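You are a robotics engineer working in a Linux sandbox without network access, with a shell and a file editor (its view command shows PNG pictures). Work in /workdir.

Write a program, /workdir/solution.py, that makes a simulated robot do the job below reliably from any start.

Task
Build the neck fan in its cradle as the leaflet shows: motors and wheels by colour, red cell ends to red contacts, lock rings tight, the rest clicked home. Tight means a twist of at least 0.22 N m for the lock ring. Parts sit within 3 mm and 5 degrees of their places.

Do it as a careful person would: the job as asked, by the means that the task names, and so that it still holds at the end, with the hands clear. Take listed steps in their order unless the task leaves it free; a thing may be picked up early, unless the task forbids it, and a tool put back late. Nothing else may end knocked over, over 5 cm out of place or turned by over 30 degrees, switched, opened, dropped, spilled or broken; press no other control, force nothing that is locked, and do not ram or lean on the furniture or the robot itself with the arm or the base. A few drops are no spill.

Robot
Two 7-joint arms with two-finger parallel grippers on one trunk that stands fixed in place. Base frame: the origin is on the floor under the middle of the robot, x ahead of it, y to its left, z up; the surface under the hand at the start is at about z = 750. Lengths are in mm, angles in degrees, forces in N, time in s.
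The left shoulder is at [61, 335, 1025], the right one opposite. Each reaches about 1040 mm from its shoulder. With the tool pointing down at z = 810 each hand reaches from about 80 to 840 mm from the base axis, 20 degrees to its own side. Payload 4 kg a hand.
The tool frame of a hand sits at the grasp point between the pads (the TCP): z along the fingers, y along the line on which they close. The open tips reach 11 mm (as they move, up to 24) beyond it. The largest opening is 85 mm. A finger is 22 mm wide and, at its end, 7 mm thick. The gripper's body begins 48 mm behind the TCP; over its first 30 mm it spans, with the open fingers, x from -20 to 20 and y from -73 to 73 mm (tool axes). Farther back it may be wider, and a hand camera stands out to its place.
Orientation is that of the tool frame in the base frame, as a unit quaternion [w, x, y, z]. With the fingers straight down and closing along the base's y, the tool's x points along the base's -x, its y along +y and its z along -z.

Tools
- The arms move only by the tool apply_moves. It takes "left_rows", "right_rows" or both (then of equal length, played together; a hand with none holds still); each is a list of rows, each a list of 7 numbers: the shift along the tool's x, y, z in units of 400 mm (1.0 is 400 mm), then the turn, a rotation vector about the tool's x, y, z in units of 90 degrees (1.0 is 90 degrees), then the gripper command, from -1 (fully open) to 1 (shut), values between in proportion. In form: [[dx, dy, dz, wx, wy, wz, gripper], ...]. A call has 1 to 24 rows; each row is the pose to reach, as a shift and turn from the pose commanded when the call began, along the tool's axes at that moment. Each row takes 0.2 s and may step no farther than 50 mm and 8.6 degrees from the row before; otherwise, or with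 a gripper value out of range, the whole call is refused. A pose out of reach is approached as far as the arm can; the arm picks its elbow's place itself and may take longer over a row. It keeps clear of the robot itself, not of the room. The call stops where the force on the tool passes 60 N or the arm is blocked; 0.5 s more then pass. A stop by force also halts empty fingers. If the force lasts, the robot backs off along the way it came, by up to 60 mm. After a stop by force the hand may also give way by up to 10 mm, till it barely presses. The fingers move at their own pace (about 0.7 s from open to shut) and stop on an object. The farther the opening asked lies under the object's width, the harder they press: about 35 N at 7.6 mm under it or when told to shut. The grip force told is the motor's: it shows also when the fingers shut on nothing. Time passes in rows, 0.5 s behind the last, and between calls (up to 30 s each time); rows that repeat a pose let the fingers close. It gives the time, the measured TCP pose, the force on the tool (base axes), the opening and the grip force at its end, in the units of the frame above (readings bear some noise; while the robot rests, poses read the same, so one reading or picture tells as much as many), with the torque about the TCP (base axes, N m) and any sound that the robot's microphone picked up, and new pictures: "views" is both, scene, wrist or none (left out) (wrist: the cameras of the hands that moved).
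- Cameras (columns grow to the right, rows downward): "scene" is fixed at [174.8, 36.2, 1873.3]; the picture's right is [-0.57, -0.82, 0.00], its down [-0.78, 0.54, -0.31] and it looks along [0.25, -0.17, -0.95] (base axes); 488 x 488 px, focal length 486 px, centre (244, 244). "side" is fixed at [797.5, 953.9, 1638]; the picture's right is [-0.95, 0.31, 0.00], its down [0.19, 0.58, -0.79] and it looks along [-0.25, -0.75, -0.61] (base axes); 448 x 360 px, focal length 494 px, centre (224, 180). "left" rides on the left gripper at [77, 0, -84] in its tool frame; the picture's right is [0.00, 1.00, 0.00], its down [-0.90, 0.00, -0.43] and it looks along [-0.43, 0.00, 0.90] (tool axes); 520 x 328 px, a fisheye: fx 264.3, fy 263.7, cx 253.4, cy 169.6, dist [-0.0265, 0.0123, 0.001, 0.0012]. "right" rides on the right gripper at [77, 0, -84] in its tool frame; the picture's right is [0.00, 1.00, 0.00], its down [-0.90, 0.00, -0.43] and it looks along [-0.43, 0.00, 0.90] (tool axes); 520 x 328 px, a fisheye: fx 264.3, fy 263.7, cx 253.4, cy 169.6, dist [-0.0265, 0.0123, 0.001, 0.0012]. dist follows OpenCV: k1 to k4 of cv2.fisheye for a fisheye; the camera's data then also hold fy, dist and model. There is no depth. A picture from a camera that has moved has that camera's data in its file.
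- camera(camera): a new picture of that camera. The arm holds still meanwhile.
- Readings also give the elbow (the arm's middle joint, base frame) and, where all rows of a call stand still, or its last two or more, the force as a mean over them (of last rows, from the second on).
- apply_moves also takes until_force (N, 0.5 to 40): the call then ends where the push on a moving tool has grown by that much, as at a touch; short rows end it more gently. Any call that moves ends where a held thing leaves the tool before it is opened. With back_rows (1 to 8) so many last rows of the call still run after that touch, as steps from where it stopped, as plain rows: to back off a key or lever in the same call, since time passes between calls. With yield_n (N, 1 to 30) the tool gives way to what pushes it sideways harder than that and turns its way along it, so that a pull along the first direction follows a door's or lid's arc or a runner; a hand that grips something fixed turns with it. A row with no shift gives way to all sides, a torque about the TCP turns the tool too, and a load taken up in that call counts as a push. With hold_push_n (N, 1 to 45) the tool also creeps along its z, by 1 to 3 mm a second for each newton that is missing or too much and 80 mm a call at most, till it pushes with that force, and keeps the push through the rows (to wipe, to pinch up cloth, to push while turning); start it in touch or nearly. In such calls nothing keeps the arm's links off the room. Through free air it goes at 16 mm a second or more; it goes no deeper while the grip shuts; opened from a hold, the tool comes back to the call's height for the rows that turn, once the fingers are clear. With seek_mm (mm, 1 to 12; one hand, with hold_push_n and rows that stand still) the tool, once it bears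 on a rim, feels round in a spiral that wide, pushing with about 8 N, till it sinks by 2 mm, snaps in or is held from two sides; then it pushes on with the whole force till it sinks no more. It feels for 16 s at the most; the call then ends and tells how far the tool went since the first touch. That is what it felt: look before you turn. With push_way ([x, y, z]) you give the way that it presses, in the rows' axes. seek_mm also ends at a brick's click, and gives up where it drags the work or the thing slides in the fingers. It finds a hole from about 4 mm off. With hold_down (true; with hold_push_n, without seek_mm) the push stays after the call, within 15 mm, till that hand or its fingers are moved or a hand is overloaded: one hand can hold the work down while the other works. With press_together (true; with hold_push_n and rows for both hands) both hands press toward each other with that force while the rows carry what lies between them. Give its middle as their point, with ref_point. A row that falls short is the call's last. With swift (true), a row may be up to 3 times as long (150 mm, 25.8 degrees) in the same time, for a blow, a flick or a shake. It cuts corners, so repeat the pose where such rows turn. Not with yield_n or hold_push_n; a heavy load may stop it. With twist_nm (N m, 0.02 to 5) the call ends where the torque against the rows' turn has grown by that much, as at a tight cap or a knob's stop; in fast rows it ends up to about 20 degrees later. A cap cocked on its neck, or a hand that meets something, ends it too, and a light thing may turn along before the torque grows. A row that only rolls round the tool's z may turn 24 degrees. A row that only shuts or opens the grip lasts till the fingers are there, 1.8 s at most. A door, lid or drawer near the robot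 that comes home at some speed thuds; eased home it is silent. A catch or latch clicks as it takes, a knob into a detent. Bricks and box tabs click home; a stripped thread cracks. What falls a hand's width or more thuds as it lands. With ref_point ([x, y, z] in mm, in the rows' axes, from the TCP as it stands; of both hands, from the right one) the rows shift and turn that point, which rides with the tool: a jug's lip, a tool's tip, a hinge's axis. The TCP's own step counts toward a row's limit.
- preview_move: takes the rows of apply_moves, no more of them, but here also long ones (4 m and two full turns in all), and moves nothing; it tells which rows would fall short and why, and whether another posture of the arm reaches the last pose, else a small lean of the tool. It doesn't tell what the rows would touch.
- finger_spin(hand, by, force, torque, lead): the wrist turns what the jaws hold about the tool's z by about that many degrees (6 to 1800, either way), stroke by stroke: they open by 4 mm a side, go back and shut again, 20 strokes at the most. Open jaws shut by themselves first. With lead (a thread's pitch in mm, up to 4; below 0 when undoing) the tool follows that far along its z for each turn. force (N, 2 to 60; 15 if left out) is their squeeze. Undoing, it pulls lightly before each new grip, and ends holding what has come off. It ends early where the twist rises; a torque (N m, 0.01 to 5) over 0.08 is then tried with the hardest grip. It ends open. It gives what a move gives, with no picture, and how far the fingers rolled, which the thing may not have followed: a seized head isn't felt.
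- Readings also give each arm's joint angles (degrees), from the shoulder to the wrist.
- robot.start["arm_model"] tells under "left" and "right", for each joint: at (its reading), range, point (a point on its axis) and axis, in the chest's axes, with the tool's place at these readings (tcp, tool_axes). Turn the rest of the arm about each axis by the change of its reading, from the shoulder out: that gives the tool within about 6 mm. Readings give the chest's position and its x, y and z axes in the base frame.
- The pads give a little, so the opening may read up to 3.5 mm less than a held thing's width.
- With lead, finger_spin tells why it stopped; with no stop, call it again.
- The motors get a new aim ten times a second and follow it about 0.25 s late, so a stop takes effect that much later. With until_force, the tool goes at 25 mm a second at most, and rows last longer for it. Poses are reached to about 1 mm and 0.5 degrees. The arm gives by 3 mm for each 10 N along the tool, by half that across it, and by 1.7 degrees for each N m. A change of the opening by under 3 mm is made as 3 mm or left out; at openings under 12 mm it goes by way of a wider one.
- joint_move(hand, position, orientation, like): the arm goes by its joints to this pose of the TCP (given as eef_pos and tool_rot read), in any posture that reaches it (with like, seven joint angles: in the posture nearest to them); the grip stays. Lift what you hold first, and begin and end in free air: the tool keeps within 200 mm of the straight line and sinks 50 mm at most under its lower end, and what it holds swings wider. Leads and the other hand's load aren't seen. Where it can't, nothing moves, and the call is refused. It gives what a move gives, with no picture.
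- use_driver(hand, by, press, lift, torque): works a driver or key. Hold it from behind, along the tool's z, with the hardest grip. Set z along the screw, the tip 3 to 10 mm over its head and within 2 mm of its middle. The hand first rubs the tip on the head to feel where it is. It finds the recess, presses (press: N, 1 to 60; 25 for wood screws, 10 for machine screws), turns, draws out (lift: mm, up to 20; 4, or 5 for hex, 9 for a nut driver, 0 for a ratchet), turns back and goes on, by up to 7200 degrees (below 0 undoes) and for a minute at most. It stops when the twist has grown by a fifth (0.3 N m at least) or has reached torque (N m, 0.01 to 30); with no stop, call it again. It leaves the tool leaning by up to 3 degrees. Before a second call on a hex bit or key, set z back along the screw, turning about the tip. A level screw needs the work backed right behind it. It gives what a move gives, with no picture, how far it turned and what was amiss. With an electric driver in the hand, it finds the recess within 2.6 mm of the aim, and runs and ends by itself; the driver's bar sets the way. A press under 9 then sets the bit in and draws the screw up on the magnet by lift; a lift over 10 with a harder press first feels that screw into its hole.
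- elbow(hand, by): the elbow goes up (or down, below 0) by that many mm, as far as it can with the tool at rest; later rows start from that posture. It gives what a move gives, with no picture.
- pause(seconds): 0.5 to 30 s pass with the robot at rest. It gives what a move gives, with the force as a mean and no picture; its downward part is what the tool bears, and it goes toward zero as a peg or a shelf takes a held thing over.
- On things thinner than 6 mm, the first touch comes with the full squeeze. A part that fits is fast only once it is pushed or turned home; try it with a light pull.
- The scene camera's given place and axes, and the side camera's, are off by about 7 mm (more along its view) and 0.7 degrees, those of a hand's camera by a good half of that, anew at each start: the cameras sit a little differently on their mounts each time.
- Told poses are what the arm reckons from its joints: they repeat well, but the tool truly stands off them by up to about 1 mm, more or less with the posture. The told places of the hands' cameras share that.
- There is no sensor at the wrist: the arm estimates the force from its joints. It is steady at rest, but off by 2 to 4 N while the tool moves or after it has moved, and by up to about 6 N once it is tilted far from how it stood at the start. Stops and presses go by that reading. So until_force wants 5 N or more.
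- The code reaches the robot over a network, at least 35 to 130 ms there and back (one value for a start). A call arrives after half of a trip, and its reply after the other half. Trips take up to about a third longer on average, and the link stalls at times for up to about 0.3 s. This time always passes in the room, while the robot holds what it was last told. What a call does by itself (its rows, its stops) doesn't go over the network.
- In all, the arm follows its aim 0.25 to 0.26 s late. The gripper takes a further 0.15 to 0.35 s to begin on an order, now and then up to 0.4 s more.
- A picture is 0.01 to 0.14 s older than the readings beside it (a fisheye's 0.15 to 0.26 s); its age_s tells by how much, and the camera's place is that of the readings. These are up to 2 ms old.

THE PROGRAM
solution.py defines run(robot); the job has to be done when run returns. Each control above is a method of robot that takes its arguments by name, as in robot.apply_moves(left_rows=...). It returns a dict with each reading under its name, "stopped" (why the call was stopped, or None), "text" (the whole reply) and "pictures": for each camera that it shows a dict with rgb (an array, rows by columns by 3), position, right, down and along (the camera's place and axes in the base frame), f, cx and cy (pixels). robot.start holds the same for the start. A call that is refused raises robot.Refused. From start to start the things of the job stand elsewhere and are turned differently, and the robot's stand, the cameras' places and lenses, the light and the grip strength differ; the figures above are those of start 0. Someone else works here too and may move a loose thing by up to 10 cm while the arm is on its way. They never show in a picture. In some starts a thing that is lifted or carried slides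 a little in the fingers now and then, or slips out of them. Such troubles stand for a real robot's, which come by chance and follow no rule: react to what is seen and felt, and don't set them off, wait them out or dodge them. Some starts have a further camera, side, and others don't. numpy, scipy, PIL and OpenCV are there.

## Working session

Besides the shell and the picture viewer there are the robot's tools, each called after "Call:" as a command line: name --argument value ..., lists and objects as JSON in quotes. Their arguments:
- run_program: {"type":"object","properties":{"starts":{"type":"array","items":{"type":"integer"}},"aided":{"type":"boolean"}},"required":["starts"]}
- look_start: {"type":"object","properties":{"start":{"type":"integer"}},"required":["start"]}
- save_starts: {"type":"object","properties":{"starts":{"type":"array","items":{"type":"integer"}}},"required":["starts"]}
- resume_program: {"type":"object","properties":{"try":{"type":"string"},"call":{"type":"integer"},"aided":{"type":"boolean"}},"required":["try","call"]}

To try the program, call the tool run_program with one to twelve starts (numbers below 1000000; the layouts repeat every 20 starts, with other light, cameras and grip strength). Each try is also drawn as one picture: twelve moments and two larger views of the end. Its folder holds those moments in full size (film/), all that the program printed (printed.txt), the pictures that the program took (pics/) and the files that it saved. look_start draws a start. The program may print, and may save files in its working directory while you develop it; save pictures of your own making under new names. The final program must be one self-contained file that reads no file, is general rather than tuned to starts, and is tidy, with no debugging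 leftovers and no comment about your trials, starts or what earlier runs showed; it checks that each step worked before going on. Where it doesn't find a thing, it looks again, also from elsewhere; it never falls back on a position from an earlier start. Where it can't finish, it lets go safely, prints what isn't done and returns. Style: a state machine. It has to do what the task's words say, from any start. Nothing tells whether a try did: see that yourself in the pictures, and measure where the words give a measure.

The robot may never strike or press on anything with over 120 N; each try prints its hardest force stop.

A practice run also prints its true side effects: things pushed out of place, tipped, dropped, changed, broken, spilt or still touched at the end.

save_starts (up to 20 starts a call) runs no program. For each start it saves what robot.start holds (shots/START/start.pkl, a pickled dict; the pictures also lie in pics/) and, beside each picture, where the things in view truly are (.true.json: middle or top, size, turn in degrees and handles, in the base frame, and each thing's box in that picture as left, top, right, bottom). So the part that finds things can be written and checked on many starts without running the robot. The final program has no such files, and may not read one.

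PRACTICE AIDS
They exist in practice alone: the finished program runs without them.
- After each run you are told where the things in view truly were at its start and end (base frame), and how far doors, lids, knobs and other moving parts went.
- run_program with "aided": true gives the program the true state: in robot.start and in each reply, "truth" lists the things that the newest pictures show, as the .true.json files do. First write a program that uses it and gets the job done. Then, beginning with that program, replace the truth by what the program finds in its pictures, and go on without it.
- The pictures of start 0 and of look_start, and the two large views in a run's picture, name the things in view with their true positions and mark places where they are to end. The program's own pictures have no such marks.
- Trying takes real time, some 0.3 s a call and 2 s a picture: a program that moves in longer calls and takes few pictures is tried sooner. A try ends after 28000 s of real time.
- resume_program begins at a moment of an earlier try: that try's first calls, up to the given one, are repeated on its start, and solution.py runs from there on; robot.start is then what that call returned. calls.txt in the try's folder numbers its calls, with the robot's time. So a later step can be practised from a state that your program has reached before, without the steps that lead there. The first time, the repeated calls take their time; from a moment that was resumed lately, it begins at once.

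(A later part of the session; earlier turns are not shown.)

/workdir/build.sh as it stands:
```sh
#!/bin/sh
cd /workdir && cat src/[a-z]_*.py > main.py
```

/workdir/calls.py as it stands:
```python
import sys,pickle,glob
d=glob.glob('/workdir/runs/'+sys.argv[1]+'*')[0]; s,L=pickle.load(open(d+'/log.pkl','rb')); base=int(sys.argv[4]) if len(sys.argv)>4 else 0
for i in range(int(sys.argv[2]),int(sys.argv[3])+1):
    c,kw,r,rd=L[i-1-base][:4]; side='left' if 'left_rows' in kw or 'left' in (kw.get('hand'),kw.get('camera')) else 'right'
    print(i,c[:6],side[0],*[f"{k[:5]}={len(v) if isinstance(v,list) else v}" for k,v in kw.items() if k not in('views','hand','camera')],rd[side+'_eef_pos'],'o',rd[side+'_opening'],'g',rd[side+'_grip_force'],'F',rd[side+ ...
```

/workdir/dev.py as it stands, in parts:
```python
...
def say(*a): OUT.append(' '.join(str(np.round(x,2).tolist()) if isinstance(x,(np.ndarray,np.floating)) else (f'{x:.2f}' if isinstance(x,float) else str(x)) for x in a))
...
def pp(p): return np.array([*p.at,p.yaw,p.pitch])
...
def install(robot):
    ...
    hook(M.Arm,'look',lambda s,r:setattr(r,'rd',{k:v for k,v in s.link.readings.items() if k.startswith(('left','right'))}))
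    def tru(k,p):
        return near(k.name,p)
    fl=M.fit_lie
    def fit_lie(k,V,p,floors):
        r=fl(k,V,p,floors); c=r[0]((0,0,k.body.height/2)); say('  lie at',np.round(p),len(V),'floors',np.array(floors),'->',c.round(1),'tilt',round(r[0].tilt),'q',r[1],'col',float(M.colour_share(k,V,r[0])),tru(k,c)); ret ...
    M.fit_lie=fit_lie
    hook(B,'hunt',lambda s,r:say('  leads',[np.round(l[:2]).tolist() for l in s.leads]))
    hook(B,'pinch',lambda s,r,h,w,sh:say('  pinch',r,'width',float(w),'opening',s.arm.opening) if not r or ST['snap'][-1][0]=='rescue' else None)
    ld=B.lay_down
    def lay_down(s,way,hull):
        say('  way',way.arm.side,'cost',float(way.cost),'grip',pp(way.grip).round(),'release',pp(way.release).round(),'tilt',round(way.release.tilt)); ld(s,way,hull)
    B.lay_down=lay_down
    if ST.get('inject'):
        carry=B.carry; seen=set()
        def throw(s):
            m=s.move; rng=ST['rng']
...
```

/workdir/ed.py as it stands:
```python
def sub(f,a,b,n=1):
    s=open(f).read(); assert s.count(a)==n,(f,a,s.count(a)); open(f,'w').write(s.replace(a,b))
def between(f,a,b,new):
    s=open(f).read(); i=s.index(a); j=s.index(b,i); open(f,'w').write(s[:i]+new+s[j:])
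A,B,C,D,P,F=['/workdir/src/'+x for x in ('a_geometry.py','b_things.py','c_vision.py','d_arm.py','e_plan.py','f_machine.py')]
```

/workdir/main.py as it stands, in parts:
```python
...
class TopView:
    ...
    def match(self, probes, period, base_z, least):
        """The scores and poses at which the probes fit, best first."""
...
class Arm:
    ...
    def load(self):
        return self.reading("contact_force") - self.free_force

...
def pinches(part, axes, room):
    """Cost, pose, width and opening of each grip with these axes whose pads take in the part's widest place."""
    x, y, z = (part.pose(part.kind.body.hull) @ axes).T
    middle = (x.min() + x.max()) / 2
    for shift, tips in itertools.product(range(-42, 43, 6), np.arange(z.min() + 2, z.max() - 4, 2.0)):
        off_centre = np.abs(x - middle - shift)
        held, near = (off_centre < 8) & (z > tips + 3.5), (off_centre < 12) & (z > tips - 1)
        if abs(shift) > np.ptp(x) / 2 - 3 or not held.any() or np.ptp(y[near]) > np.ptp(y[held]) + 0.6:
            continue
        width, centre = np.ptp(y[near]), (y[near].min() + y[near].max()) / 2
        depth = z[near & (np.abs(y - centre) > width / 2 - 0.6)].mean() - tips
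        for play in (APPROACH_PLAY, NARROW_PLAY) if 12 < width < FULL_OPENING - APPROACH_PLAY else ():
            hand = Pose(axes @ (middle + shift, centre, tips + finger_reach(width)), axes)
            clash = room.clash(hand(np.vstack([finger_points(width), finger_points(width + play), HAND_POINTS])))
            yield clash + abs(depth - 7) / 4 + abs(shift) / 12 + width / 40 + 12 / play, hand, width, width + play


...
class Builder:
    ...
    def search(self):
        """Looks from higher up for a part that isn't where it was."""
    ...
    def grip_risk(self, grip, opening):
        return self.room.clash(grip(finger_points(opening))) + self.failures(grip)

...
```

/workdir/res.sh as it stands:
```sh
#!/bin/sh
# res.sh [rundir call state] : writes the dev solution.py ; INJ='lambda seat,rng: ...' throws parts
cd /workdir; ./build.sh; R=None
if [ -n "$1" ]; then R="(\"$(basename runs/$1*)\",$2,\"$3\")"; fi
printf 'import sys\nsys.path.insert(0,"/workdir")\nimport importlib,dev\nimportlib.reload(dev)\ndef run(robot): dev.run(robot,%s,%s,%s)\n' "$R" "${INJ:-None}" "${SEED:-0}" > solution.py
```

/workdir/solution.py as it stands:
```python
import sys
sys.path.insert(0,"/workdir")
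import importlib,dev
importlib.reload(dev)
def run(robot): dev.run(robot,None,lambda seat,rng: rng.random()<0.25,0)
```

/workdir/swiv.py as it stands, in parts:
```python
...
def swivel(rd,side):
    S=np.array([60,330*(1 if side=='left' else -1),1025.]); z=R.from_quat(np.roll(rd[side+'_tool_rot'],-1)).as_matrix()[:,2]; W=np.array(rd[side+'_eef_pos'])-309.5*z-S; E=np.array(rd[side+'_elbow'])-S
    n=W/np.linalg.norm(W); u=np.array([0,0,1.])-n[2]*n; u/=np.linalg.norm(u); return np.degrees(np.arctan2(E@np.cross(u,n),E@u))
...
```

View /workdir/v/a.png

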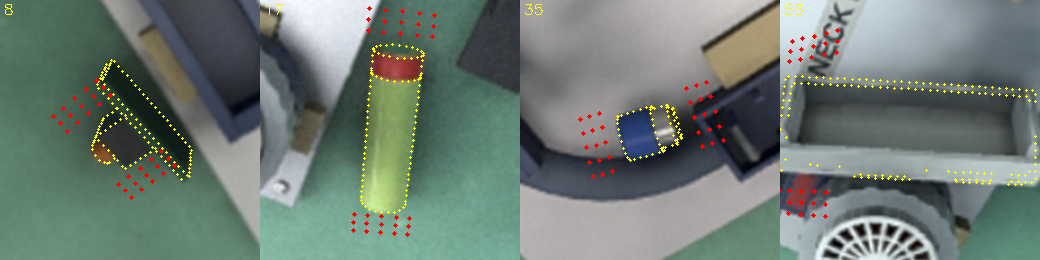

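```bash
cd /workdir; python3 - <<'E'
from ed import *
sub(P,'range(-42, 43, 6), np.arange','range(-40, 41, 4), np.arange')
sub(P,'abs(shift) > np.ptp(x) / 2 - 3 or','abs(shift) > np.ptp(x) / 2 or')
sub('dev.py',"say('  pinch',r,'width',float(w),'opening',s.arm.opening)","say('  pinch',r,'width',float(w),'opening',s.arm.opening,'at',pp(h).round(),'tilt',round(h.tilt),'risk',float(s.grip_risk(h,w+6)))")
E
./build.sh; timeout 550 python3 t_resc.py all 35 2>&1 | cut -c1-150 | tail; sed -n 1,30p t_plan.py | cut -c1-220; cat summ.py | cut -c1-200
```

```text
35 30 blue moto t90>89 1.2 q0.71 c0.53 7s take | 2648 1s cost 13.0 risk 2.1 w21/35 yaw 162 tilt 1 [ 8. -2.  1.]
# offline planner check on true layouts
from t_detect import *
import types
for i in range(20):
    s=pickle.load(open(f'shots/{i}/start.pkl','rb')); L=layout(i); link=types.SimpleNamespace(readings=s)
    arms=[Arm(link,h) for h in('left','right')]; V=[View(a,s['pictures'][a.side]) for a in arms]
    band=TopView(V[0],WORK_AREA,4.).match(BAND_PROBES,360.,PLATE_Z,0.5)[0][1]; band=Pose.of(550,round((band.at[1]-21)/50)*50+21,PLATE_Z)
    for a in arms: a.band=band
    room=Room(V,band); room.clearance[:]=100
    K={k.name:k for k in KINDS}; P=[Part(K[n],Pose.of(*t['centre'][:2],TABLE_Z,t['yaw']+(90 if n in('cell','arm cover') else 0)),1) for t in L if (n:=NM.get(t['name'],t['name'])) in K]
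    out=[]
    for step in STEPS:
        mv={(se,p):best_move(arms,p,se,room,P) for se in step for p in P if p.kind is se.kind}; c={k:m.cost if m else RELAY_COST for k,m in mv.items()}
        ch=min([x for x in itertools.combinations(mv,len(step)) if all(len(set(col))==len(step) for col in zip(*x))],key=lambda x:sum(map(c.get,x)))
        for k in ch:
            m=mv[k]
            if m is None:
                r=best_relay(arms,k[1],k[0],(340,0),room,P); out.append(f"RELAY({k[0].kind.name},{r and r.arm.side[0]})")
            elif m.cost>9: out.append(f"{k[0].kind.name}:{m.arm.side[0]}{m.cost:.0f}")
    print(i,band.at[1],*out)
"""summ.py run... : only the unusual lines of traces"""
import sys,glob,re,json
for n in sys.argv[1:]:
    for d in sorted(glob.glob(f'/workdir/runs/{n}_*')):
        try: T=open(d+'/trace.txt').read().split('\n')
        except FileNotFoundError: print(d,'no trace'); continue
        print('##',d.split('/')[-1],open(d+'/printed.txt').read().strip()[:90].replace('\n',' '),T[-2])
        head=None; nsur=0; last=None
        for l in T:
            if l.startswith('=='): head=re.sub(r'\.0\b','',l[4:].split(' gy')[0]); continue
            show=None
            if l.startswith('survey'): nsur+=1; show=l if nsur>1 else None
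            elif re.match(r'(?!locate|plan|inspect|grasp|carry|align|insert|check|screw|finish|cpu)[a-zA-Z]',l): show=l
            elif l.startswith('  calib') and float(l.split()[3])<.6: show=l
            elif l.startswith('  fit 2'):
                m=re.match(r'  fit 2 (\[.*?\]) q ([\d.-]+)(?: TRUE (\[.*?\]))?',l); p=json.loads(m[1]); t=json.loads(m[3]) if m[3] else p
                if float(m[2])<.5 or max(abs(p[0]-t[0]),abs(p[1]-t[1]))>1.9: show=l
            elif l.startswith('  held fit'):
                v=[json.loads(x) for x in re.findall(r'\[.*?\]',l)]
                if max(abs(x) for a in v for x in a)>1.5: show=l
            elif 'held None' in l or 'stir' in l or 'EXC' in l or 'same' in l or l.startswith(('  File','   !')): show=l
            elif l.startswith('     #'):
                m=re.search(r'rolled: ([\d.]+)',l)
                if not(l.endswith('heard: snap') or (m and 600<float(m[1])<800 and 'twist' in l)): show=l
            if 'first touch' in l: show=(last or '')+' SEEK '+re.sub(r'.*first touch: ','',l)[:70]
            if l.startswith('    touch'): last=l
            if show:
                if head: print(' =',head); head=None
                print('    '+show.strip()[:150])
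```

```bash
cd /workdir; ./res.sh; cat solution.py; du -sh runs; df -h . | tail -1
```

```text
import sys
sys.path.insert(0,"/workdir")
import importlib,dev
importlib.reload(dev)
def run(robot): dev.run(robot,None,None,0)
4.4G	runs
/dev/vda        252G  6.2G   75G   8% /
```

Call:
run_program --starts '[40,41,42,43,44,45,46,47,48,49]' --aided true

```text
start 40: the program ran to its end; ended at 680 s after 456 calls; force stops 0; side effects: none; picture: runs/030_start40/film.png
truly, at the start (base frame, mm): intake grille middle [389.0, -331.0, 759.0], turned 127.0 degrees; intake grille middle [647.0, 219.0, 759.0], turned -109.0 degrees; red motor middle [344.0, -202.0, 761.0], turned 113.0 degrees; blue motor middle [373.0, -39.0, 761.0], turned 66.0 degrees; red blower wheel middle [364.0, -470.0, 761.0], turned -49.0 degrees; blue blower wheel middle [527.0, 72.0, 761.0], turned 113.0 degrees; lock ring middle [683.0, -420.0, 758.0], turned -35.0 degrees; lock ring middle [536.0, 309.0, 758.0], turned 178.0 degrees; battery cell middle [646.0, -317.0, 763.0], turned -77.0 degrees; battery cell middle [695.0, 37.0, 759.0], turned 110.0 degrees; arm cover middle [536.0, -444.0, 759.0], turned 88.0 degrees; arm cover middle [427.0, 176.0, 759.0], turned -108.0 degrees; switch board middle [345.0, 361.0, 764.0], turned 148.0 degrees; switch cover middle [386.0, -594.0, 759.0], turned 139.0 degrees; neck band middle [550.0, -129.0, 772.0], turned 0.0 degrees; cell rest middle [645.0, 59.0, 754.0], turned 23.0 degrees
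truly, at the end (base frame, mm): intake grille middle [618.0, -225.0, 792.0], turned 173.0 degrees; intake grille middle [482.0, -225.0, 792.0], turned -110.0 degrees; red motor middle [482.0, -225.0, 780.0], turned 128.0 degrees; blue motor middle [618.0, -225.0, 780.0], turned 66.0 degrees; red blower wheel middle [482.0, -225.0, 786.0], turned 25.0 degrees; blue blower wheel middle [618.0, -225.0, 786.0], turned 113.0 degrees; lock ring middle [618.0, -225.0, 787.0], turned 22.0 degrees; lock ring middle [482.0, -225.0, 787.0], turned 152.0 degrees; battery cell middle [618.0, -141.0, 772.0], turned 180.0 degrees; arm cover middle [618.0, -141.0, 776.0], turned -180.0 degrees; arm cover middle [482.0, -141.0, 776.0], turned -180.0 degrees; switch board middle [549.0, -21.0, 780.0], turned -180.0 degrees; switch cover middle [549.0, -21.0, 781.0], turned -179.0 degrees; cell rest middle [646.0, -317.0, 754.0], turned 13.0 degrees
The neck fan is built.

start 41: the program ran to its end; ended at 858 s after 565 calls; force stops 0; side effects: none; picture: runs/030_start41/film.png
truly, at the start (base frame, mm): intake grille middle [500.0, -385.0, 759.0], turned 12.0 degrees; intake grille middle [404.0, 369.0, 759.0], turned 142.0 degrees; red motor middle [348.0, -21.0, 761.0], turned 77.0 degrees; blue motor middle [336.0, 174.0, 761.0], turned -169.0 degrees; red blower wheel middle [327.0, -223.0, 761.0], turned 40.0 degrees; blue blower wheel middle [387.0, 211.0, 761.0], turned -84.0 degrees; lock ring middle [583.0, -339.0, 758.0], turned -82.0 degrees; lock ring middle [660.0, 342.0, 758.0], turned 30.0 degrees; battery cell middle [492.0, -138.0, 759.0], turned 108.0 degrees; battery cell middle [564.0, 216.0, 763.0], turned -89.0 degrees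; arm cover middle [561.0, -242.0, 759.0], turned -83.0 degrees; arm cover middle [508.0, 397.0, 759.0], turned -3.0 degrees; switch board middle [263.0, 152.0, 764.0], turned -171.0 degrees; switch cover middle [733.0, -221.0, 759.0], turned 120.0 degrees; cell rest middle [524.0, 220.0, 754.0], turned -8.0 degrees; cell rest middle [560.0, -165.0, 754.0], turned 0.0 degrees
truly, at the end (base frame, mm): intake grille middle [618.0, -76.0, 792.0], turned 88.0 degrees; intake grille middle [481.0, -75.0, 792.0], turned 141.0 degrees; red motor middle [482.0, -75.0, 780.0], turned 80.0 degrees; blue motor middle [618.0, -75.0, 780.0], turned -154.0 degrees; red blower wheel middle [482.0, -75.0, 786.0], turned 69.0 degrees; blue blower wheel middle [618.0, -75.0, 786.0], turned -144.0 degrees; lock ring middle [618.0, -75.0, 787.0], turned -18.0 degrees; lock ring middle [482.0, -75.0, 787.0], turned 19.0 degrees; battery cell middle [618.0, 9.0, 773.0], turned 0.0 degrees; battery cell middle [482.0, 9.0, 772.0], turned 0.0 degrees; arm cover middle [482.0, 9.0, 776.0], turned 0.0 degrees; arm cover middle [618.0, 9.0, 776.0], turned 180.0 degrees; switch board middle [550.0, 129.0, 780.0], turned 180.0 degrees; switch cover middle [550.0, 129.0, 781.0], turned 180.0 degrees; cell rest middle [560.0, -165.0, 754.0], turned 0.0 degrees; cell rest middle [524.0, 220.0, 754.0], turned -8.0 degrees
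The neck fan is built.

start 42: the program ran to its end; ended at 756 s after 525 calls; force stops 0; side effects: none; picture: runs/030_start42/film.png
truly, at the start (base frame, mm): intake grille middle [585.0, -379.0, 759.0], turned -20.0 degrees; intake grille middle [774.0, 272.0, 759.0], turned 125.0 degrees; red motor middle [331.0, 8.0, 761.0], turned -52.0 degrees; blue motor middle [657.0, 172.0, 761.0], turned 79.0 degrees; red blower wheel middle [318.0, -92.0, 761.0], turned 39.0 degrees; blue blower wheel middle [413.0, 336.0, 761.0], turned 147.0 degrees; lock ring middle [500.0, -286.0, 758.0], turned -15.0 degrees; lock ring middle [642.0, 401.0, 758.0], turned -79.0 degrees; battery cell middle [545.0, -171.0, 763.0], turned -91.0 degrees; battery cell middle [600.0, 252.0, 759.0], turned -143.0 degrees; arm cover middle [387.0, -471.0, 759.0], turned 58.0 degrees; arm cover middle [363.0, 88.0, 759.0], turned 173.0 degrees; switch board middle [361.0, 196.0, 764.0], turned 40.0 degrees; switch cover middle [360.0, -317.0, 759.0], turned 95.0 degrees; cell rest middle [560.0, 215.0, 754.0], turned 0.0 degrees; cell rest middle [545.0, -171.0, 754.0], turned -1.0 degrees
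truly, at the end (base frame, mm): intake grille middle [618.0, -74.0, 792.0], turned 41.0 degrees; intake grille middle [482.0, -75.0, 792.0], turned 141.0 degrees; red motor middle [482.0, -75.0, 780.0], turned -52.0 degrees; blue motor middle [618.0, -75.0, 780.0], turned 4.0 degrees; red blower wheel middle [482.0, -75.0, 786.0], turned 39.0 degrees; blue blower wheel middle [618.0, -75.0, 786.0], turned 132.0 degrees; lock ring middle [618.0, -75.0, 787.0], turned 33.0 degrees; lock ring middle [482.0, -75.0, 787.0], turned -91.0 degrees; battery cell middle [482.0, 9.0, 773.0], turned 0.0 degrees; battery cell middle [618.0, 9.0, 773.0], turned -179.0 degrees; arm cover middle [618.0, 9.0, 776.0], turned -180.0 degrees; arm cover middle [482.0, 9.0, 776.0], turned -180.0 degrees; switch board middle [549.0, 129.0, 780.0], turned 1.0 degrees; switch cover middle [549.0, 129.0, 781.0], turned 180.0 degrees; cell rest middle [545.0, -171.0, 754.0], turned -1.0 degrees; cell rest middle [559.0, 215.0, 754.0], turned 0.0 degrees
The neck fan is built.

start 43: the program ran to its end; ended at 1220 s after 849 calls; force stops 0; side effects: nf cell on the floor; picture: runs/030_start43/film.png
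truly, at the start (base frame, mm): intake grille middle [752.0, -456.0, 759.0], turned -176.0 degrees; intake grille middle [633.0, 289.0, 759.0], turned 3.0 degrees; red motor middle [420.0, -304.0, 761.0], turned -119.0 degrees; blue motor middle [311.0, -16.0, 761.0], turned -74.0 degrees; red blower wheel middle [435.0, -367.0, 761.0], turned -19.0 degrees; blue blower wheel middle [324.0, 61.0, 761.0], turned -58.0 degrees; lock ring middle [482.0, -456.0, 758.0], turned 134.0 degrees; lock ring middle [529.0, 169.0, 758.0], turned 175.0 degrees; battery cell middle [571.0, -410.0, 761.0], turned -163.0 degrees; battery cell middle [471.0, 44.0, 759.0], turned 74.0 degrees; arm cover middle [770.0, -339.0, 759.0], turned 7.0 degrees; arm cover middle [336.0, -136.0, 759.0], turned -36.0 degrees; switch board middle [627.0, 156.0, 764.0], turned -77.0 degrees; switch cover middle [380.0, -482.0, 759.0], turned -162.0 degrees; cell rest middle [560.0, 65.0, 754.0], turned 0.0 degrees; cell rest middle [557.0, -362.0, 754.0], turned -23.0 degrees
truly, at the end (base frame, mm): intake grille middle [618.0, -225.0, 792.0], turned -117.0 degrees; intake grille middle [482.0, -225.0, 792.0], turned 5.0 degrees; red motor middle [482.0, -225.0, 780.0], turned -74.0 degrees; red blower wheel middle [482.0, -225.0, 786.0], turned 26.0 degrees; blue blower wheel middle [618.0, -225.0, 786.0], turned -74.0 degrees; lock ring middle [618.0, -225.0, 787.0], turned 179.0 degrees; lock ring middle [482.0, -225.0, 787.0], turned 161.0 degrees; battery cell middle [618.0, -141.0, 773.0], turned 0.0 degrees; battery cell middle [362.0, -147.0, 9.0], turned -119.0 degrees; arm cover middle [770.0, -339.0, 759.0], turned 7.0 degrees; arm cover middle [336.0, -136.0, 759.0], turned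 -36.0 degrees; switch board middle [627.0, 156.0, 764.0], turned -77.0 degrees; switch cover middle [380.0, -482.0, 759.0], turned -162.0 degrees; cell rest middle [557.0, -362.0, 754.0], turned -23.0 degrees; cell rest middle [560.0, 65.0, 754.0], turned 0.0 degrees
Not done: cell (red side), arm cover (red side), arm cover (blue side), switch board (nape), switch cover (nape)

start 44: the program ran to its end; ended at 817 s after 575 calls; force stops 0; side effects: none; picture: runs/030_start44/film.png
truly, at the start (base frame, mm): intake grille middle [332.0, -283.0, 759.0], turned 144.0 degrees; intake grille middle [352.0, 13.0, 759.0], turned 127.0 degrees; red motor middle [411.0, -54.0, 761.0], turned -29.0 degrees; blue motor middle [387.0, 135.0, 761.0], turned 42.0 degrees; red blower wheel middle [552.0, -316.0, 761.0], turned -157.0 degrees; blue blower wheel middle [426.0, 225.0, 761.0], turned -45.0 degrees; lock ring middle [672.0, -445.0, 758.0], turned -151.0 degrees; lock ring middle [553.0, 373.0, 758.0], turned 162.0 degrees; battery cell middle [535.0, -186.0, 759.0], turned 96.0 degrees; battery cell middle [581.0, 163.0, 761.0], turned 49.0 degrees; arm cover middle [653.0, -317.0, 759.0], turned -79.0 degrees; arm cover middle [704.0, 330.0, 759.0], turned -127.0 degrees; switch board middle [407.0, 463.0, 764.0], turned 99.0 degrees; switch cover middle [388.0, -149.0, 759.0], turned -40.0 degrees; cell rest middle [560.0, -215.0, 754.0], turned 0.0 degrees; cell rest middle [532.0, 203.0, 754.0], turned -14.0 degrees
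truly, at the end (base frame, mm): intake grille middle [618.0, -125.0, 792.0], turned -157.0 degrees; intake grille middle [482.0, -125.0, 792.0], turned 128.0 degrees; red motor middle [482.0, -125.0, 780.0], turned 16.0 degrees; blue motor middle [618.0, -125.0, 780.0], turned 58.0 degrees; red blower wheel middle [482.0, -125.0, 786.0], turned -112.0 degrees; blue blower wheel middle [618.0, -125.0, 786.0], turned -29.0 degrees; lock ring middle [618.0, -125.0, 787.0], turned -70.0 degrees; lock ring middle [482.0, -125.0, 787.0], turned 151.0 degrees; battery cell middle [618.0, -41.0, 773.0], turned 0.0 degrees; battery cell middle [482.0, -41.0, 772.0], turned 1.0 degrees; arm cover middle [618.0, -41.0, 776.0], turned 0.0 degrees; arm cover middle [482.0, -41.0, 776.0], turned -180.0 degrees; switch board middle [549.0, 79.0, 780.0], turned 1.0 degrees; switch cover middle [549.0, 79.0, 781.0], turned 0.0 degrees; cell rest middle [560.0, -215.0, 754.0], turned 0.0 degrees; cell rest middle [532.0, 204.0, 754.0], turned -14.0 degrees
The neck fan is built.

start 45: the program ran to its end; ended at 119 s after 93 calls; force stops 0; side effects: none; picture: runs/030_start45/film.png
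truly, at the start (base frame, mm): intake grille middle [287.0, -307.0, 759.0], turned -52.0 degrees; intake grille middle [366.0, 253.0, 759.0], turned -63.0 degrees; red motor middle [412.0, -271.0, 761.0], turned 55.0 degrees; blue motor middle [376.0, 186.0, 761.0], turned -110.0 degrees; red blower wheel middle [367.0, -176.0, 761.0], turned -96.0 degrees; blue blower wheel middle [514.0, 294.0, 761.0], turned -10.0 degrees; lock ring middle [540.0, -384.0, 758.0], turned 0.0 degrees; lock ring middle [544.0, 403.0, 758.0], turned 45.0 degrees; battery cell middle [620.0, -274.0, 759.0], turned -89.0 degrees; battery cell middle [633.0, 161.0, 759.0], turned 139.0 degrees; arm cover middle [689.0, -387.0, 759.0], turned 97.0 degrees; arm cover middle [354.0, 1.0, 759.0], turned -77.0 degrees; switch board middle [312.0, 358.0, 764.0], turned -68.0 degrees; switch cover middle [382.0, -443.0, 759.0], turned -82.0 degrees; cell rest middle [560.0, 165.0, 754.0], turned 0.0 degrees; cell rest middle [560.0, -215.0, 754.0], turned 0.0 degrees
truly, at the end (base frame, mm): intake grille middle [287.0, -307.0, 759.0], turned -52.0 degrees; intake grille middle [366.0, 253.0, 759.0], turned -63.0 degrees; red motor middle [412.0, -271.0, 761.0], turned 55.0 degrees; blue motor middle [376.0, 186.0, 761.0], turned -110.0 degrees; red blower wheel middle [367.0, -176.0, 761.0], turned -96.0 degrees; blue blower wheel middle [514.0, 294.0, 761.0], turned -10.0 degrees; lock ring middle [540.0, -384.0, 758.0], turned 0.0 degrees; lock ring middle [544.0, 403.0, 758.0], turned 45.0 degrees; battery cell middle [620.0, -274.0, 759.0], turned -89.0 degrees; battery cell middle [633.0, 161.0, 759.0], turned 139.0 degrees; arm cover middle [689.0, -387.0, 759.0], turned 97.0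 degrees; arm cover middle [354.0, 1.0, 759.0], turned -77.0 degrees; switch board middle [312.0, 358.0, 764.0], turned -68.0 degrees; switch cover middle [382.0, -443.0, 759.0], turned -82.0 degrees; cell rest middle [560.0, -215.0, 754.0], turned 0.0 degrees; cell rest middle [560.0, 165.0, 754.0], turned 0.0 degrees
Not done: red motor (red side), blue motor (blue side), red wheel (red side), blue wheel (blue side), intake grille (red side), intake grille (blue side), lock ring (red side), lock ring (blue side), cell (red side), cell (blue side), arm cover (red side), arm cover (blue side), switch board (nape), switch cover (nape)

start 46: the program ran to its end; ended at 660 s after 477 calls; force stops 0; side effects: none; picture: runs/030_start46/film.png
truly, at the start (base frame, mm): intake grille middle [511.0, -466.0, 759.0], turned 84.0 degrees; intake grille middle [332.0, 24.0, 759.0], turned 64.0 degrees; red motor middle [414.0, -213.0, 761.0], turned -175.0 degrees; blue motor middle [397.0, 185.0, 761.0], turned -144.0 degrees; red blower wheel middle [317.0, -248.0, 761.0], turned -109.0 degrees; blue blower wheel middle [463.0, 148.0, 761.0], turned 111.0 degrees; lock ring middle [689.0, -348.0, 758.0], turned -121.0 degrees; lock ring middle [551.0, 314.0, 758.0], turned 158.0 degrees; battery cell middle [703.0, -264.0, 762.0], turned 96.0 degrees; battery cell middle [627.0, 168.0, 759.0], turned -75.0 degrees; arm cover middle [494.0, -335.0, 759.0], turned -89.0 degrees; arm cover middle [646.0, 347.0, 759.0], turned 33.0 degrees; switch board middle [429.0, 370.0, 764.0], turned -88.0 degrees; switch cover middle [346.0, -381.0, 759.0], turned 60.0 degrees; neck band middle [550.0, -79.0, 772.0], turned 0.0 degrees; cell rest middle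 [651.0, -268.0, 754.0], turned 6.0 degrees
truly, at the end (base frame, mm): intake grille middle [618.0, -175.0, 792.0], turned 159.0 degrees; intake grille middle [482.0, -175.0, 792.0], turned 64.0 degrees; red motor middle [482.0, -175.0, 780.0], turned -145.0 degrees; blue motor middle [618.0, -175.0, 780.0], turned -144.0 degrees; red blower wheel middle [482.0, -175.0, 786.0], turned -79.0 degrees; blue blower wheel middle [618.0, -175.0, 786.0], turned 126.0 degrees; lock ring middle [618.0, -175.0, 787.0], turned -76.0 degrees; lock ring middle [482.0, -175.0, 787.0], turned 134.0 degrees; battery cell middle [482.0, -91.0, 772.0], turned 0.0 degrees; battery cell middle [618.0, -91.0, 773.0], turned 0.0 degrees; arm cover middle [618.0, -91.0, 776.0], turned 0.0 degrees; arm cover middle [482.0, -91.0, 776.0], turned 0.0 degrees; switch board middle [550.0, 29.0, 780.0], turned -180.0 degrees; switch cover middle [550.0, 29.0, 781.0], turned 0.0 degrees; cell rest middle [651.0, -268.0, 754.0], turned 7.0 degrees; cell rest middle [560.0, 115.0, 754.0], turned 0.0 degrees
The neck fan is built.

start 47: the program ran to its end; ended at 1654 s after 1176 calls; force stops 0; side effects: none; picture: runs/030_start47/film.png
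truly, at the start (base frame, mm): intake grille middle [792.0, -417.0, 759.0], turned -23.0 degrees; intake grille middle [365.0, -78.0, 759.0], turned 89.0 degrees; red motor middle [410.0, -226.0, 761.0], turned -79.0 degrees; blue motor middle [441.0, 79.0, 761.0], turned 112.0 degrees; red blower wheel middle [454.0, -381.0, 761.0], turned -84.0 degrees; blue blower wheel middle [359.0, 85.0, 761.0], turned 175.0 degrees; lock ring middle [551.0, -417.0, 758.0], turned 90.0 degrees; lock ring middle [546.0, 204.0, 758.0], turned -85.0 degrees; battery cell middle [655.0, -321.0, 759.0], turned -52.0 degrees; battery cell middle [499.0, 78.0, 759.0], turned 177.0 degrees; arm cover middle [430.0, -595.0, 759.0], turned 98.0 degrees; arm cover middle [434.0, 255.0, 759.0], turned 133.0 degrees; switch board middle [328.0, 293.0, 764.0], turned -94.0 degrees; switch cover middle [379.0, -367.0, 759.0], turned 69.0 degrees; cell rest middle [560.0, -315.0, 754.0], turned 0.0 degrees; cell rest middle [560.0, 65.0, 754.0], turned 0.0 degrees
truly, at the end (base frame, mm): intake grille middle [792.0, -417.0, 759.0], turned -23.0 degrees; intake grille middle [365.0, -78.0, 759.0], turned 89.0 degrees; blue motor middle [618.0, -225.0, 780.0], turned 19.0 degrees; red blower wheel middle [482.0, -225.0, 786.0], turned -24.0 degrees; blue blower wheel middle [333.0, 2.0, 761.0], turned -148.0 degrees; lock ring middle [551.0, -417.0, 758.0], turned 90.0 degrees; lock ring middle [546.0, 204.0, 758.0], turned -85.0 degrees; battery cell middle [655.0, -321.0, 759.0], turned -52.0 degrees; battery cell middle [499.0, 78.0, 759.0], turned 177.0 degrees; arm cover middle [430.0, -595.0, 759.0], turned 98.0 degrees; arm cover middle [434.0, 255.0, 759.0], turned 133.0 degrees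; switch board middle [328.0, 293.0, 764.0], turned -94.0 degrees; switch cover middle [379.0, -367.0, 759.0], turned 69.0 degrees; cell rest middle [560.0, -315.0, 754.0], turned 0.0 degrees; cell rest middle [560.0, 65.0, 754.0], turned 0.0 degrees
Not done: blue wheel (blue side), intake grille (red side), intake grille (blue side), lock ring (red side), lock ring (blue side), cell (red side), cell (blue side), arm cover (red side), arm cover (blue side), switch board (nape), switch cover (nape)

start 48: the program ran to its end; ended at 671 s after 477 calls; force stops 0; side effects: none; picture: runs/030_start48/film.png
truly, at the start (base frame, mm): intake grille middle [315.0, -342.0, 759.0], turned -98.0 degrees; intake grille middle [662.0, 164.0, 759.0], turned 88.0 degrees; red motor middle [424.0, -185.0, 761.0], turned -97.0 degrees; blue motor middle [371.0, 84.0, 761.0], turned 132.0 degrees; red blower wheel middle [335.0, -209.0, 761.0], turned -148.0 degrees; blue blower wheel middle [539.0, 235.0, 761.0], turned -96.0 degrees; lock ring middle [496.0, -382.0, 758.0], turned 70.0 degrees; lock ring middle [602.0, 411.0, 758.0], turned 45.0 degrees; battery cell middle [597.0, -225.0, 763.0], turned -95.0 degrees; battery cell middle [567.0, 150.0, 763.0], turned -88.0 degrees; arm cover middle [718.0, -286.0, 759.0], turned -22.0 degrees; arm cover middle [351.0, 422.0, 759.0], turned -100.0 degrees; switch board middle [647.0, 276.0, 764.0], turned 155.0 degrees; switch cover middle [499.0, -470.0, 759.0], turned -137.0 degrees; cell rest middle [597.0, -225.0, 754.0], turned -5.0 degrees; neck band middle [550.0, -29.0, 772.0], turned 0.0 degrees
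truly, at the end (base frame, mm): intake grille middle [618.0, -124.0, 792.0], turned -45.0 degrees; intake grille middle [482.0, -125.0, 792.0], turned 46.0 degrees; red motor middle [482.0, -125.0, 780.0], turned -66.0 degrees; blue motor middle [618.0, -125.0, 780.0], turned 133.0 degrees; red blower wheel middle [482.0, -125.0, 786.0], turned -133.0 degrees; blue blower wheel middle [618.0, -125.0, 786.0], turned -82.0 degrees; lock ring middle [618.0, -125.0, 787.0], turned 132.0 degrees; lock ring middle [482.0, -125.0, 787.0], turned 17.0 degrees; battery cell middle [618.0, -41.0, 773.0], turned 0.0 degrees; battery cell middle [482.0, -41.0, 772.0], turned 0.0 degrees; arm cover middle [618.0, -41.0, 776.0], turned 0.0 degrees; arm cover middle [482.0, -41.0, 776.0], turned -180.0 degrees; switch board middle [549.0, 79.0, 780.0], turned -179.0 degrees; switch cover middle [549.0, 79.0, 781.0], turned -180.0 degrees; cell rest middle [597.0, -225.0, 754.0], turned -5.0 degrees
The neck fan is built.

start 49: the program ran to its end; ended at 633 s after 442 calls; force stops 0; side effects: none; picture: runs/030_start49/film.png
truly, at the start (base frame, mm): intake grille middle [364.0, -389.0, 759.0], turned -14.0 degrees; intake grille middle [380.0, 315.0, 759.0], turned -98.0 degrees; red motor middle [350.0, -238.0, 761.0], turned -89.0 degrees; blue motor middle [425.0, 156.0, 761.0], turned -24.0 degrees; red blower wheel middle [546.0, -292.0, 761.0], turned -63.0 degrees; blue blower wheel middle [397.0, 219.0, 761.0], turned 71.0 degrees; lock ring middle [720.0, -426.0, 758.0], turned -2.0 degrees; lock ring middle [557.0, 343.0, 758.0], turned 12.0 degrees; battery cell middle [631.0, -275.0, 759.0], turned 154.0 degrees; battery cell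 middle [552.0, 235.0, 759.0], turned -139.0 degrees; arm cover middle [346.0, -37.0, 759.0], turned -53.0 degrees; arm cover middle [630.0, 264.0, 759.0], turned -6.0 degrees; switch board middle [262.0, 43.0, 764.0], turned -98.0 degrees; switch cover middle [497.0, -427.0, 759.0], turned 136.0 degrees; cell rest middle [560.0, -215.0, 754.0], turned 0.0 degrees; neck band middle [550.0, -29.0, 772.0], turned 0.0 degrees
truly, at the end (base frame, mm): intake grille middle [618.0, -125.0, 792.0], turned 60.0 degrees; intake grille middle [482.0, -125.0, 792.0], turned -99.0 degrees; red motor middle [482.0, -125.0, 780.0], turned -59.0 degrees; blue motor middle [618.0, -125.0, 780.0], turned -24.0 degrees; red blower wheel middle [482.0, -125.0, 786.0], turned -17.0 degrees; blue blower wheel middle [618.0, -125.0, 786.0], turned 70.0 degrees; lock ring middle [618.0, -125.0, 787.0], turned 58.0 degrees; lock ring middle [482.0, -125.0, 787.0], turned -2.0 degrees; battery cell middle [482.0, -41.0, 772.0], turned 0.0 degrees; battery cell middle [618.0, -41.0, 773.0], turned 0.0 degrees; arm cover middle [618.0, -41.0, 776.0], turned 0.0 degrees; arm cover middle [482.0, -41.0, 776.0], turned 0.0 degrees; switch board middle [550.0, 79.0, 780.0], turned 0.0 degrees; switch cover middle [550.0, 79.0, 781.0], turned 180.0 degrees; cell rest middle [560.0, -215.0, 754.0], turned 0.0 degrees; cell rest middle [560.0, 165.0, 754.0], turned 0.0 degrees
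The neck fan is built.
```

```bash
cd /workdir; cut -c1-170 runs/030_start45/trace.txt | head -20; python3 summ.py 030 | awk '/^##/{n=0} n++<26' | cut -c1-165
```

```text
locate #0 t=0
survey #0 t=0
  calib left q 0.30 band [571.14, -28.62, -0.22] mount [-6.36, 0.99, 5.23] [0.41, 0.27, 0.15]
  parts 
survey #25 t=36
  calib left q 0.29 band [571.06, -28.76, -0.08] mount [-6.8, 0.42, 5.15] [0.33, 0.44, 0.07]
  parts 
survey #47 t=62
  calib left q 0.29 band [571.0, -28.7, 0.18] mount [-5.87, 0.61, 5.55] [0.55, 0.42, -0.1]
  parts 
survey #69 t=88
  calib left q 0.30 band [571.12, -28.6, -0.25] mount [-6.8, 0.79, 5.06] [0.33, 0.32, 0.2]
  parts 
survey #91 t=115
  parts 
finish #91 t=115
cpu 4.93
## 030_start40 The neck fan is built. cpu 17.00
    #33 right hand out of reach, approached as far as the arm can: row 1
    #48 right hand out of reach, approached as far as the arm can: row 1
 = arm cover (red side) left cost 1.75 from [428, 175, 750, 160]
    search #327 t=524
## 030_start41 The neck fan is built. cpu 35.30
    #21 left hand out of reach, approached as far as the arm can: row 1
    #42 right hand out of reach, approached as far as the arm can: row 1
    #51 right hand out of reach, approached as far as the arm can: row 1
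 = red motor (red side) right cost 0.46 from [349, -19, 750, -0]
    search #56 t=89
 = cell (red side) left cost 8.48 from [563, 216, 750, -175]
    hunt #322 t=519
    identify #348 t=548
    #355 left hand out of reach, approached as far as the arm can: row 1
    rescue #364 t=580
    hunt #381 t=620
    identify #406 t=648
    #412 right hand out of reach, approached as far as the arm can: row 1
## 030_start42 The neck fan is built. cpu 20.88
    #21 left hand out of reach, approached as far as the arm can: row 1
    #50 right hand out of reach, approached as far as the arm can: row 1
 = blue motor (blue side) left cost 5.56 from [659, 175, 750, -0]
    #85 left hand out of reach, approached as far as the arm can: row 1
 = cell (blue side) left cost 7.77 from [602, 252, 750, 127]
    #319 stopped in row 5 (left hand): the held thing left the tool; the commanded pose is now the measured one
    hunt #320 t=495
    identify #345 t=521
 = cell (blue side) left cost 28.20 from [804, 289, 750, 110]
    held fit moved [0.17, 0.1, 0.0] q 0.72 TRUE moved [0.2, -0.5, -2.5] tilt 90
 = arm cover (blue side) right cost 2.23 from [386, -471, 750, 150]
    held fit moved [1.0, 0.09, -0.0] q 0.52 TRUE moved [-1.9, 0.3, 0.1] tilt 0
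    touch [0.38, -0.04, 5.09] SEEK [1.1, -1.1, -3.3] stopped in row 3 (right hand): it sank and bears aga
 = switch cover (nape) right cost 4.62 from [359, -317, 750, 95]
    held fit moved [0.06, -0.04, -2.5] q 0.62 TRUE moved [-0.2, -0.5, -1.9] tilt 0
    set_down #487 t=711
## 030_start43 Not done: cell (red side), arm cover (red side), arm cover (blue side), switch board (nape cpu 97.75
    #44 right hand out of reach, approached as far as the arm can: row 1
 = cell (blue side) right cost 2.63 from [570, -407, 750, 107]
    held fit moved [-0.46, -0.07, -1.25] q 0.78 TRUE moved [0.6, 0.8, -1.8] tilt 5
 = cell (red side) left cost 2.70 from [469, 44, 750, -16]
    #309 stopped in row 10 (left hand): the held thing left the tool; the commanded pose is now the measured one
    hunt #310 t=501
    #311 heard: thud
    identify #335 t=529
    survey #349 t=560
    hunt #374 t=591
    identify #400 t=627
    survey #400 t=627
    #407 left hand out of reach, approached as far as the arm can: row 1
    hunt #427 t=659
    identify #453 t=696
    survey #453 t=696
    #458 left hand out of reach, approached as far as the arm can: row 1
    hunt #480 t=731
    identify #506 t=768
    survey #506 t=768
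    hunt #532 t=800
    identify #558 t=837
    survey #558 t=837
    #576 right hand out of reach, approached as far as the arm can: row 1
    hunt #585 t=871
## 030_start44 The neck fan is built. cpu 35.59
    #47 right hand out of reach, approached as far as the arm can: row 1
 = red motor (red side) right cost 0.49 from [413, -52, 750, -0]
    search #54 t=84
    hunt #57 t=87
    identify #83 t=118
 = cell (red side) left cost 1.44 from [583, 162, 750, -40]
    hunt #346 t=538
    identify #372 t=569
    rescue #378 t=578
    hunt #393 t=605
    identify #420 t=635
## 030_start45 Not done: red motor (red side), blue motor (blue side), red wheel (red side), blue wheel ( cpu 4.93
    calib left q 0.30 band [571.14, -28.62, -0.22] mount [-6.36, 0.99, 5.23] [0.41, 0.27, 0.15]
    survey #25 t=36
    calib left q 0.29 band [571.06, -28.76, -0.08] mount [-6.8, 0.42, 5.15] [0.33, 0.44, 0.07]
    survey #47 t=62
    calib left q 0.29 band [571.0, -28.7, 0.18] mount [-5.87, 0.61, 5.55] [0.55, 0.42, -0.1]
    survey #69 t=88
    calib left q 0.30 band [571.12, -28.6, -0.25] mount [-6.8, 0.79, 5.06] [0.33, 0.32, 0.2]
    survey #91 t=115
## 030_start46 The neck fan is built. cpu 17.40
    #41 right hand out of reach, approached as far as the arm can: row 1
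    #50 right hand out of reach, approached as far as the arm can: row 1
 = lock ring (blue side) right cost 1.58 from [689, -348, 750, -0]
    held fit moved [0.22, -0.09, 5.68] q 0.74 TRUE moved [0.4, -0.5, 5.9] tilt 1
    set_down #236 t=264
 = cell (red side) right cost 7.85 from [705, -264, 750, -0]
    held fit moved [0.04, -0.16, 0.0] q 0.87 TRUE moved [-0.3, 0.4, 1.7] tilt 0
## 030_start47 Not done: blue wheel (blue side), intake grille (red side), intake grille (blue side), loc cpu 204.34
    #31 right hand out of reach, approached as far as the arm can: row 1
    #42 right hand out of reach, approached as far as the arm can: row 1
    #45 right hand out of reach, approached as far as the arm can: row 1
    #48 right hand out of reach, approached as far as the arm can: row 1
    #51 right hand out of reach, approached as far as the arm can: row 1
    #54 right hand out of reach, approached as far as the arm can: row 1
 = blue motor (blue side) right cost 3.39 from [442, 79, 750, -0]
    #84 right hand out of reach, approached as far as the arm can: row 5 (row 5: joint 1 at its end (1 is at the shoul
    #85 right hand out of reach, approached as far as the arm can: row 1
    #87 right hand out of reach, approached as far as the arm can: row 1 (row 1: joint 1 at its end (1 is at the shoul
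    #89 right hand out of reach, approached as far as the arm can: row 1 (row 1: joint 1 at its end (1 is at the shoul
    #90 right hand out of reach, approached as far as the arm can: row 1 (row 1: joint 1 at its end (1 is at the shoul
    opening 28.80 held None
 = blue motor (blue side) right cost 3.39 from [442, 77, 750, 0]
    #92 right hand out of reach, approached as far as the arm can: row 1 (row 1: joint 1 at its end (1 is at the shoul
    #93 right hand out of reach, approached as far as the arm can: row 1
    #95 right hand out of reach, approached as far as the arm can: row 1 (row 1: joint 1 at its end (1 is at the shoul
    #97 right hand out of reach, approached as far as the arm can: row 1 (row 1: joint 1 at its end (1 is at the shoul
    #98 right hand out of reach, approached as far as the arm can: row 1 (row 1: joint 1 at its end (1 is at the shoul
    opening 28.50 held None
 = blue motor (blue side) right cost 3.39 from [442, 77, 750, 0]
    #100 right hand out of reach, approached as far as the arm can: row 1 (row 1: joint 1 at its end (1 is at the shoul
    #101 right hand out of reach, approached as far as the arm can: row 1
    #103 right hand out of reach, approached as far as the arm can: row 1 (row 1: joint 1 at its end (1 is at the shoul
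    #105 right hand out of reach, approached as far as the arm can: row 1 (row 1: joint 1 at its end (1 is at the shoul
## 030_start48 The neck fan is built. cpu 17.38
    #21 left hand out of reach, approached as far as the arm can: row 1
    #48 right hand out of reach, approached as far as the arm can: row 1
 = intake grille (red side) left cost 6.48 from [662, 163, 750, -0]
    #202 left hand out of reach, approached as far as the arm can: row 1
    held fit moved [-0.13, 0.05, 3.56] q 0.63 TRUE moved [-0.4, -0.3, 3.9] tilt 1
    set_down #214 t=247
## 030_start49 The neck fan is built. cpu 17.19
    #47 right hand out of reach, approached as far as the arm can: row 1
```

```bash
cd /workdir; cat > drops.py <<'E'
"""natural drops in logs: where, how fast, where the part came to lie"""
import sys,glob,pickle,re,numpy as np,rp
for d in sorted(x for p in sys.argv[1:] for x in glob.glob(f'runs/{p}*')):
    try: T=open(d+'/trace.txt').read().split('\n')
    except Exception: continue
    hits=[(i,int(m[1]),int(m[2])) for i,l in enumerate(T) if (m:=re.match(r' +#(\d+) stopped in row (\d+).*left the tool',l)) and 'THROW' not in T[i-1]]
    if not hits: continue
    s,L=pickle.load(open(d+'/log.pkl','rb'))
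    for i,c,row in hits:
        if c>len(L): continue
        kind=[l for l in T[:i] if l.startswith('==')][-1][4:22]; st=[l for l in T[:i] if re.match(r'\w+ #',l)][-1].split()[0]
        kw=L[c-1][1]; side='left' if 'left_rows' in kw else 'right'; rows=np.array(kw.get(side+'_rows',[[0]*7])); a=np.array(L[c-2][3][side+'_eef_pos']); b=np.array(L[c-1][3][side+'_eef_pos'])
        nxt=[m for l in T[i:i+40] if (m:=re.search(r'lie at.*TRUE (\[.*?\]) y\S+ t(\d+)',l))]
        print(d[5:],kind,st,f'row {row}/{len(rows)} step {np.linalg.norm(rows[0,:3])*400:.0f}',a.round(),'->',b.round(),*(nxt[0].groups() if nxt else ()))
E
python3 drops.py 029 030 | cut -c1-170; python3 calls.py 030_start47 76 90 | cut -c1-130; python3 - <<'E'
import pickle,swiv
s,L=pickle.load(open('/workdir/runs/030_start47/log.pkl','rb'))
for i in list(range(54,90,3)):
    rd=L[i][3]; print(i+1,L[i][0][:5],rd['right_eef_pos'],rd['right_joint angles'],rd['right_elbow'],round(swiv.swivel(rd,'right')))
print([(j['range']) for j in (s['arm_model']['right']['joints'] if 'joints' in s['arm_model']['right'] else s['arm_model']['right'])]); print([(j['range']) for j in s['arm_model']['left']['joints']])
E
```

```text
029_start20 intake grille (red carry row 5/15 step 39 [630. 220. 846.] -> [580.  70. 847.] [574.0, 119.0, 759.0] 0
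029_start20 cell (blue side) r carry row 2/2 step 30 [ 646. -318.  785.] -> [ 646. -317.  846.] [645.0, -316.0, 763.0] 1
029_start20 switch board (nape carry row 12/14 step 39 [345. 361. 850.] -> [548. -23. 849.] [533.0, 30.0, 759.0] 100
029_start20 switch board (nape rescue row 1/1 step 2 [ 632. -127.  801.] -> [ 632. -127.  801.] [533.0, 30.0, 759.0] 100
029_start21 cell (red side) le rescue row 2/2 step 32 [ 493. -136.  786.] -> [ 493. -138.  837.] [491.0, -133.0, 759.0] 30
029_start22 intake grille (blu rescue row 1/1 step 0 [ 498. -268.  782.] -> [ 498. -268.  781.] [550.0, -378.0, 768.0] 150
029_start22 arm cover (blue si carry row 6/19 step 33 [ 386. -472.  847.] -> [ 459. -320.  848.] [435.0, -376.0, 759.0] 0
029_start33 cell (red side) ri carry row 13/23 step 9 [ 593. -216.  844.] -> [ 530. -117.  845.] [550.0, -186.0, 759.0] 0
029_start33 arm cover (red sid rescue row 2/2 step 33 [440.  99. 783.] -> [440.  98. 849.] [407.0, 180.0, 759.0] 180
029_start33 arm cover (red sid rescue row 7/20 step 13 [407. 180. 865.] -> [370. 113. 865.] [380.0, 132.0, 759.0] 180
030_start42 cell (blue side) l carry row 5/21 step 13 [600. 251. 846.] -> [605. 191. 845.] [804.0, 288.0, 759.0] 97
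030_start43 cell (red side) le carry row 10/13 step 18 [471.  43. 845.] -> [ 480. -123.  843.] [618.0, -141.0, 773.0] 20
76 apply_ r right=1 [481.2, -226.0, 808.0] o 20.5 g 0.1 F [-1.5, 2.3, 1.4] 
77 apply_ r right=1 [480.5, -225.7, 830.2] o 20.5 g 0.1 F [-0.6, 1.2, -0.4] 
78 apply_ r right=1 [480.5, -225.7, 830.0] o 0.0 g 25.8 F [-1.0, 1.2, -0.4] 
79 apply_ r right=1 [481.9, -225.9, 824.7] o 0.0 g 25.6 F [-0.7, 1.4, 1.2] 
80 apply_ r right=1 until=7.0 [482.1, -225.4, 813.8] o 0.0 g 25.6 F [-0.7, 1.3, 0.9] stopped in row 1 (right hand): the force on t
81 apply_ r right=1 [482.0, -225.4, 813.8] o 0.0 g 26.3 F [-0.4, 1.6, 4.6] 
82 apply_ r right=1 [481.9, -225.6, 813.8] o 0.0 g 25.6 F [0.5, 1.8, 2.6] 
83 apply_ r right=2 [481.0, -225.8, 859.3] o 0.0 g 26.2 F [0.0, 1.5, -1.9] 
84 apply_ r right=8 [459.0, -35.0, 851.8] o 84.9 g 0.1 F [-1.1, -0.1, -0.7] 
85 elbow r by=250 [459.2, -35.3, 852.8] o 84.9 g 0.1 F [-0.8, 0.2, -0.3] 
86 camera r [459.2, -35.3, 852.8] o 84.9 g 0.1 F [-0.8, 0.2, -0.3] 
87 apply_ r right=6 [459.9, -35.4, 852.1] o 28.8 g 0.0 F [-1.2, 0.3, -0.3] 
88 camera r [459.9, -35.4, 852.1] o 28.8 g 0.0 F [-1.2, 0.3, -0.3] 
89 apply_ r right=4 until=7.0 [460.4, -33.4, 851.7] o 28.8 g 0.1 F [-1.8, 0.8, -0.1] 
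90 apply_ r right=4 until=7.0 [461.0, -33.0, 851.4] o 28.8 g 0.1 F [-1.6, 0.6, 0.6] 
55 camer [549.6, -130.3, 883.2] [175.1, -45.3, 135.3, 84.0, 33.3, 64.8, 58.7] [356.1, -339.0, 1324.0] -31
58 apply [409.5, -225.7, 809.0] [168.3, -33.7, 146.3, 121.5, 32.9, 33.9, -30.3] [288.9, -360.0, 1377.1] -18
61 apply [409.6, -226.1, 789.3] [167.6, -37.6, 144.1, 122.1, 41.5, 33.3, -39.3] [312.2, -367.9, 1360.1] -21
64 apply [481.6, -225.3, 838.7] [157.5, -43.1, 127.0, 107.0, 43.6, 52.9, -6.7] [328.1, -424.0, 1335.0] -34
67 apply [481.7, -226.7, 818.9] [157.9, -45.3, 128.4, 107.8, 45.6, 50.8, -7.9] [340.2, -426.0, 1324.0] -34
70 apply [481.4, -226.1, 809.3] [158.7, -45.8, 129.5, 108.9, 47.6, 48.8, -9.7] [343.0, -424.0, 1322.0] -34
73 apply [481.3, -225.9, 809.1] [158.8, -45.7, 129.5, 109.0, 47.8, 48.8, -10.0] [344.2, -423.1, 1322.2] -34
76 apply [481.2, -226.0, 808.0] [158.3, -46.2, 129.1, 108.8, 47.5, 48.9, -9.5] [345.0, -426.1, 1318.9] -34
79 apply [481.9, -225.9, 824.7] [157.9, -44.9, 127.4, 107.7, 46.1, 51.8, -8.7] [338.1, -426.1, 1327.1] -35
82 apply [481.9, -225.6, 813.8] [158.1, -46.0, 128.1, 108.3, 47.6, 50.3, -9.7] [342.8, -426.9, 1320.9] -35
85 elbow [459.2, -35.3, 852.8] [175.2, -68.3, 94.2, 94.1, 68.6, 84.3, -42.5] [448.0, -349.9, 1186.1] -73
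88 camer [459.9, -35.4, 852.1] [175.3, -67.8, 95.2, 93.9, 68.0, 83.5, -42.5] [447.1, -349.0, 1190.0] -72Traceback (most recent call last):
  File "<stdin>", line 5, in <module>
TypeError: string indices must be integers, not 'str'
```

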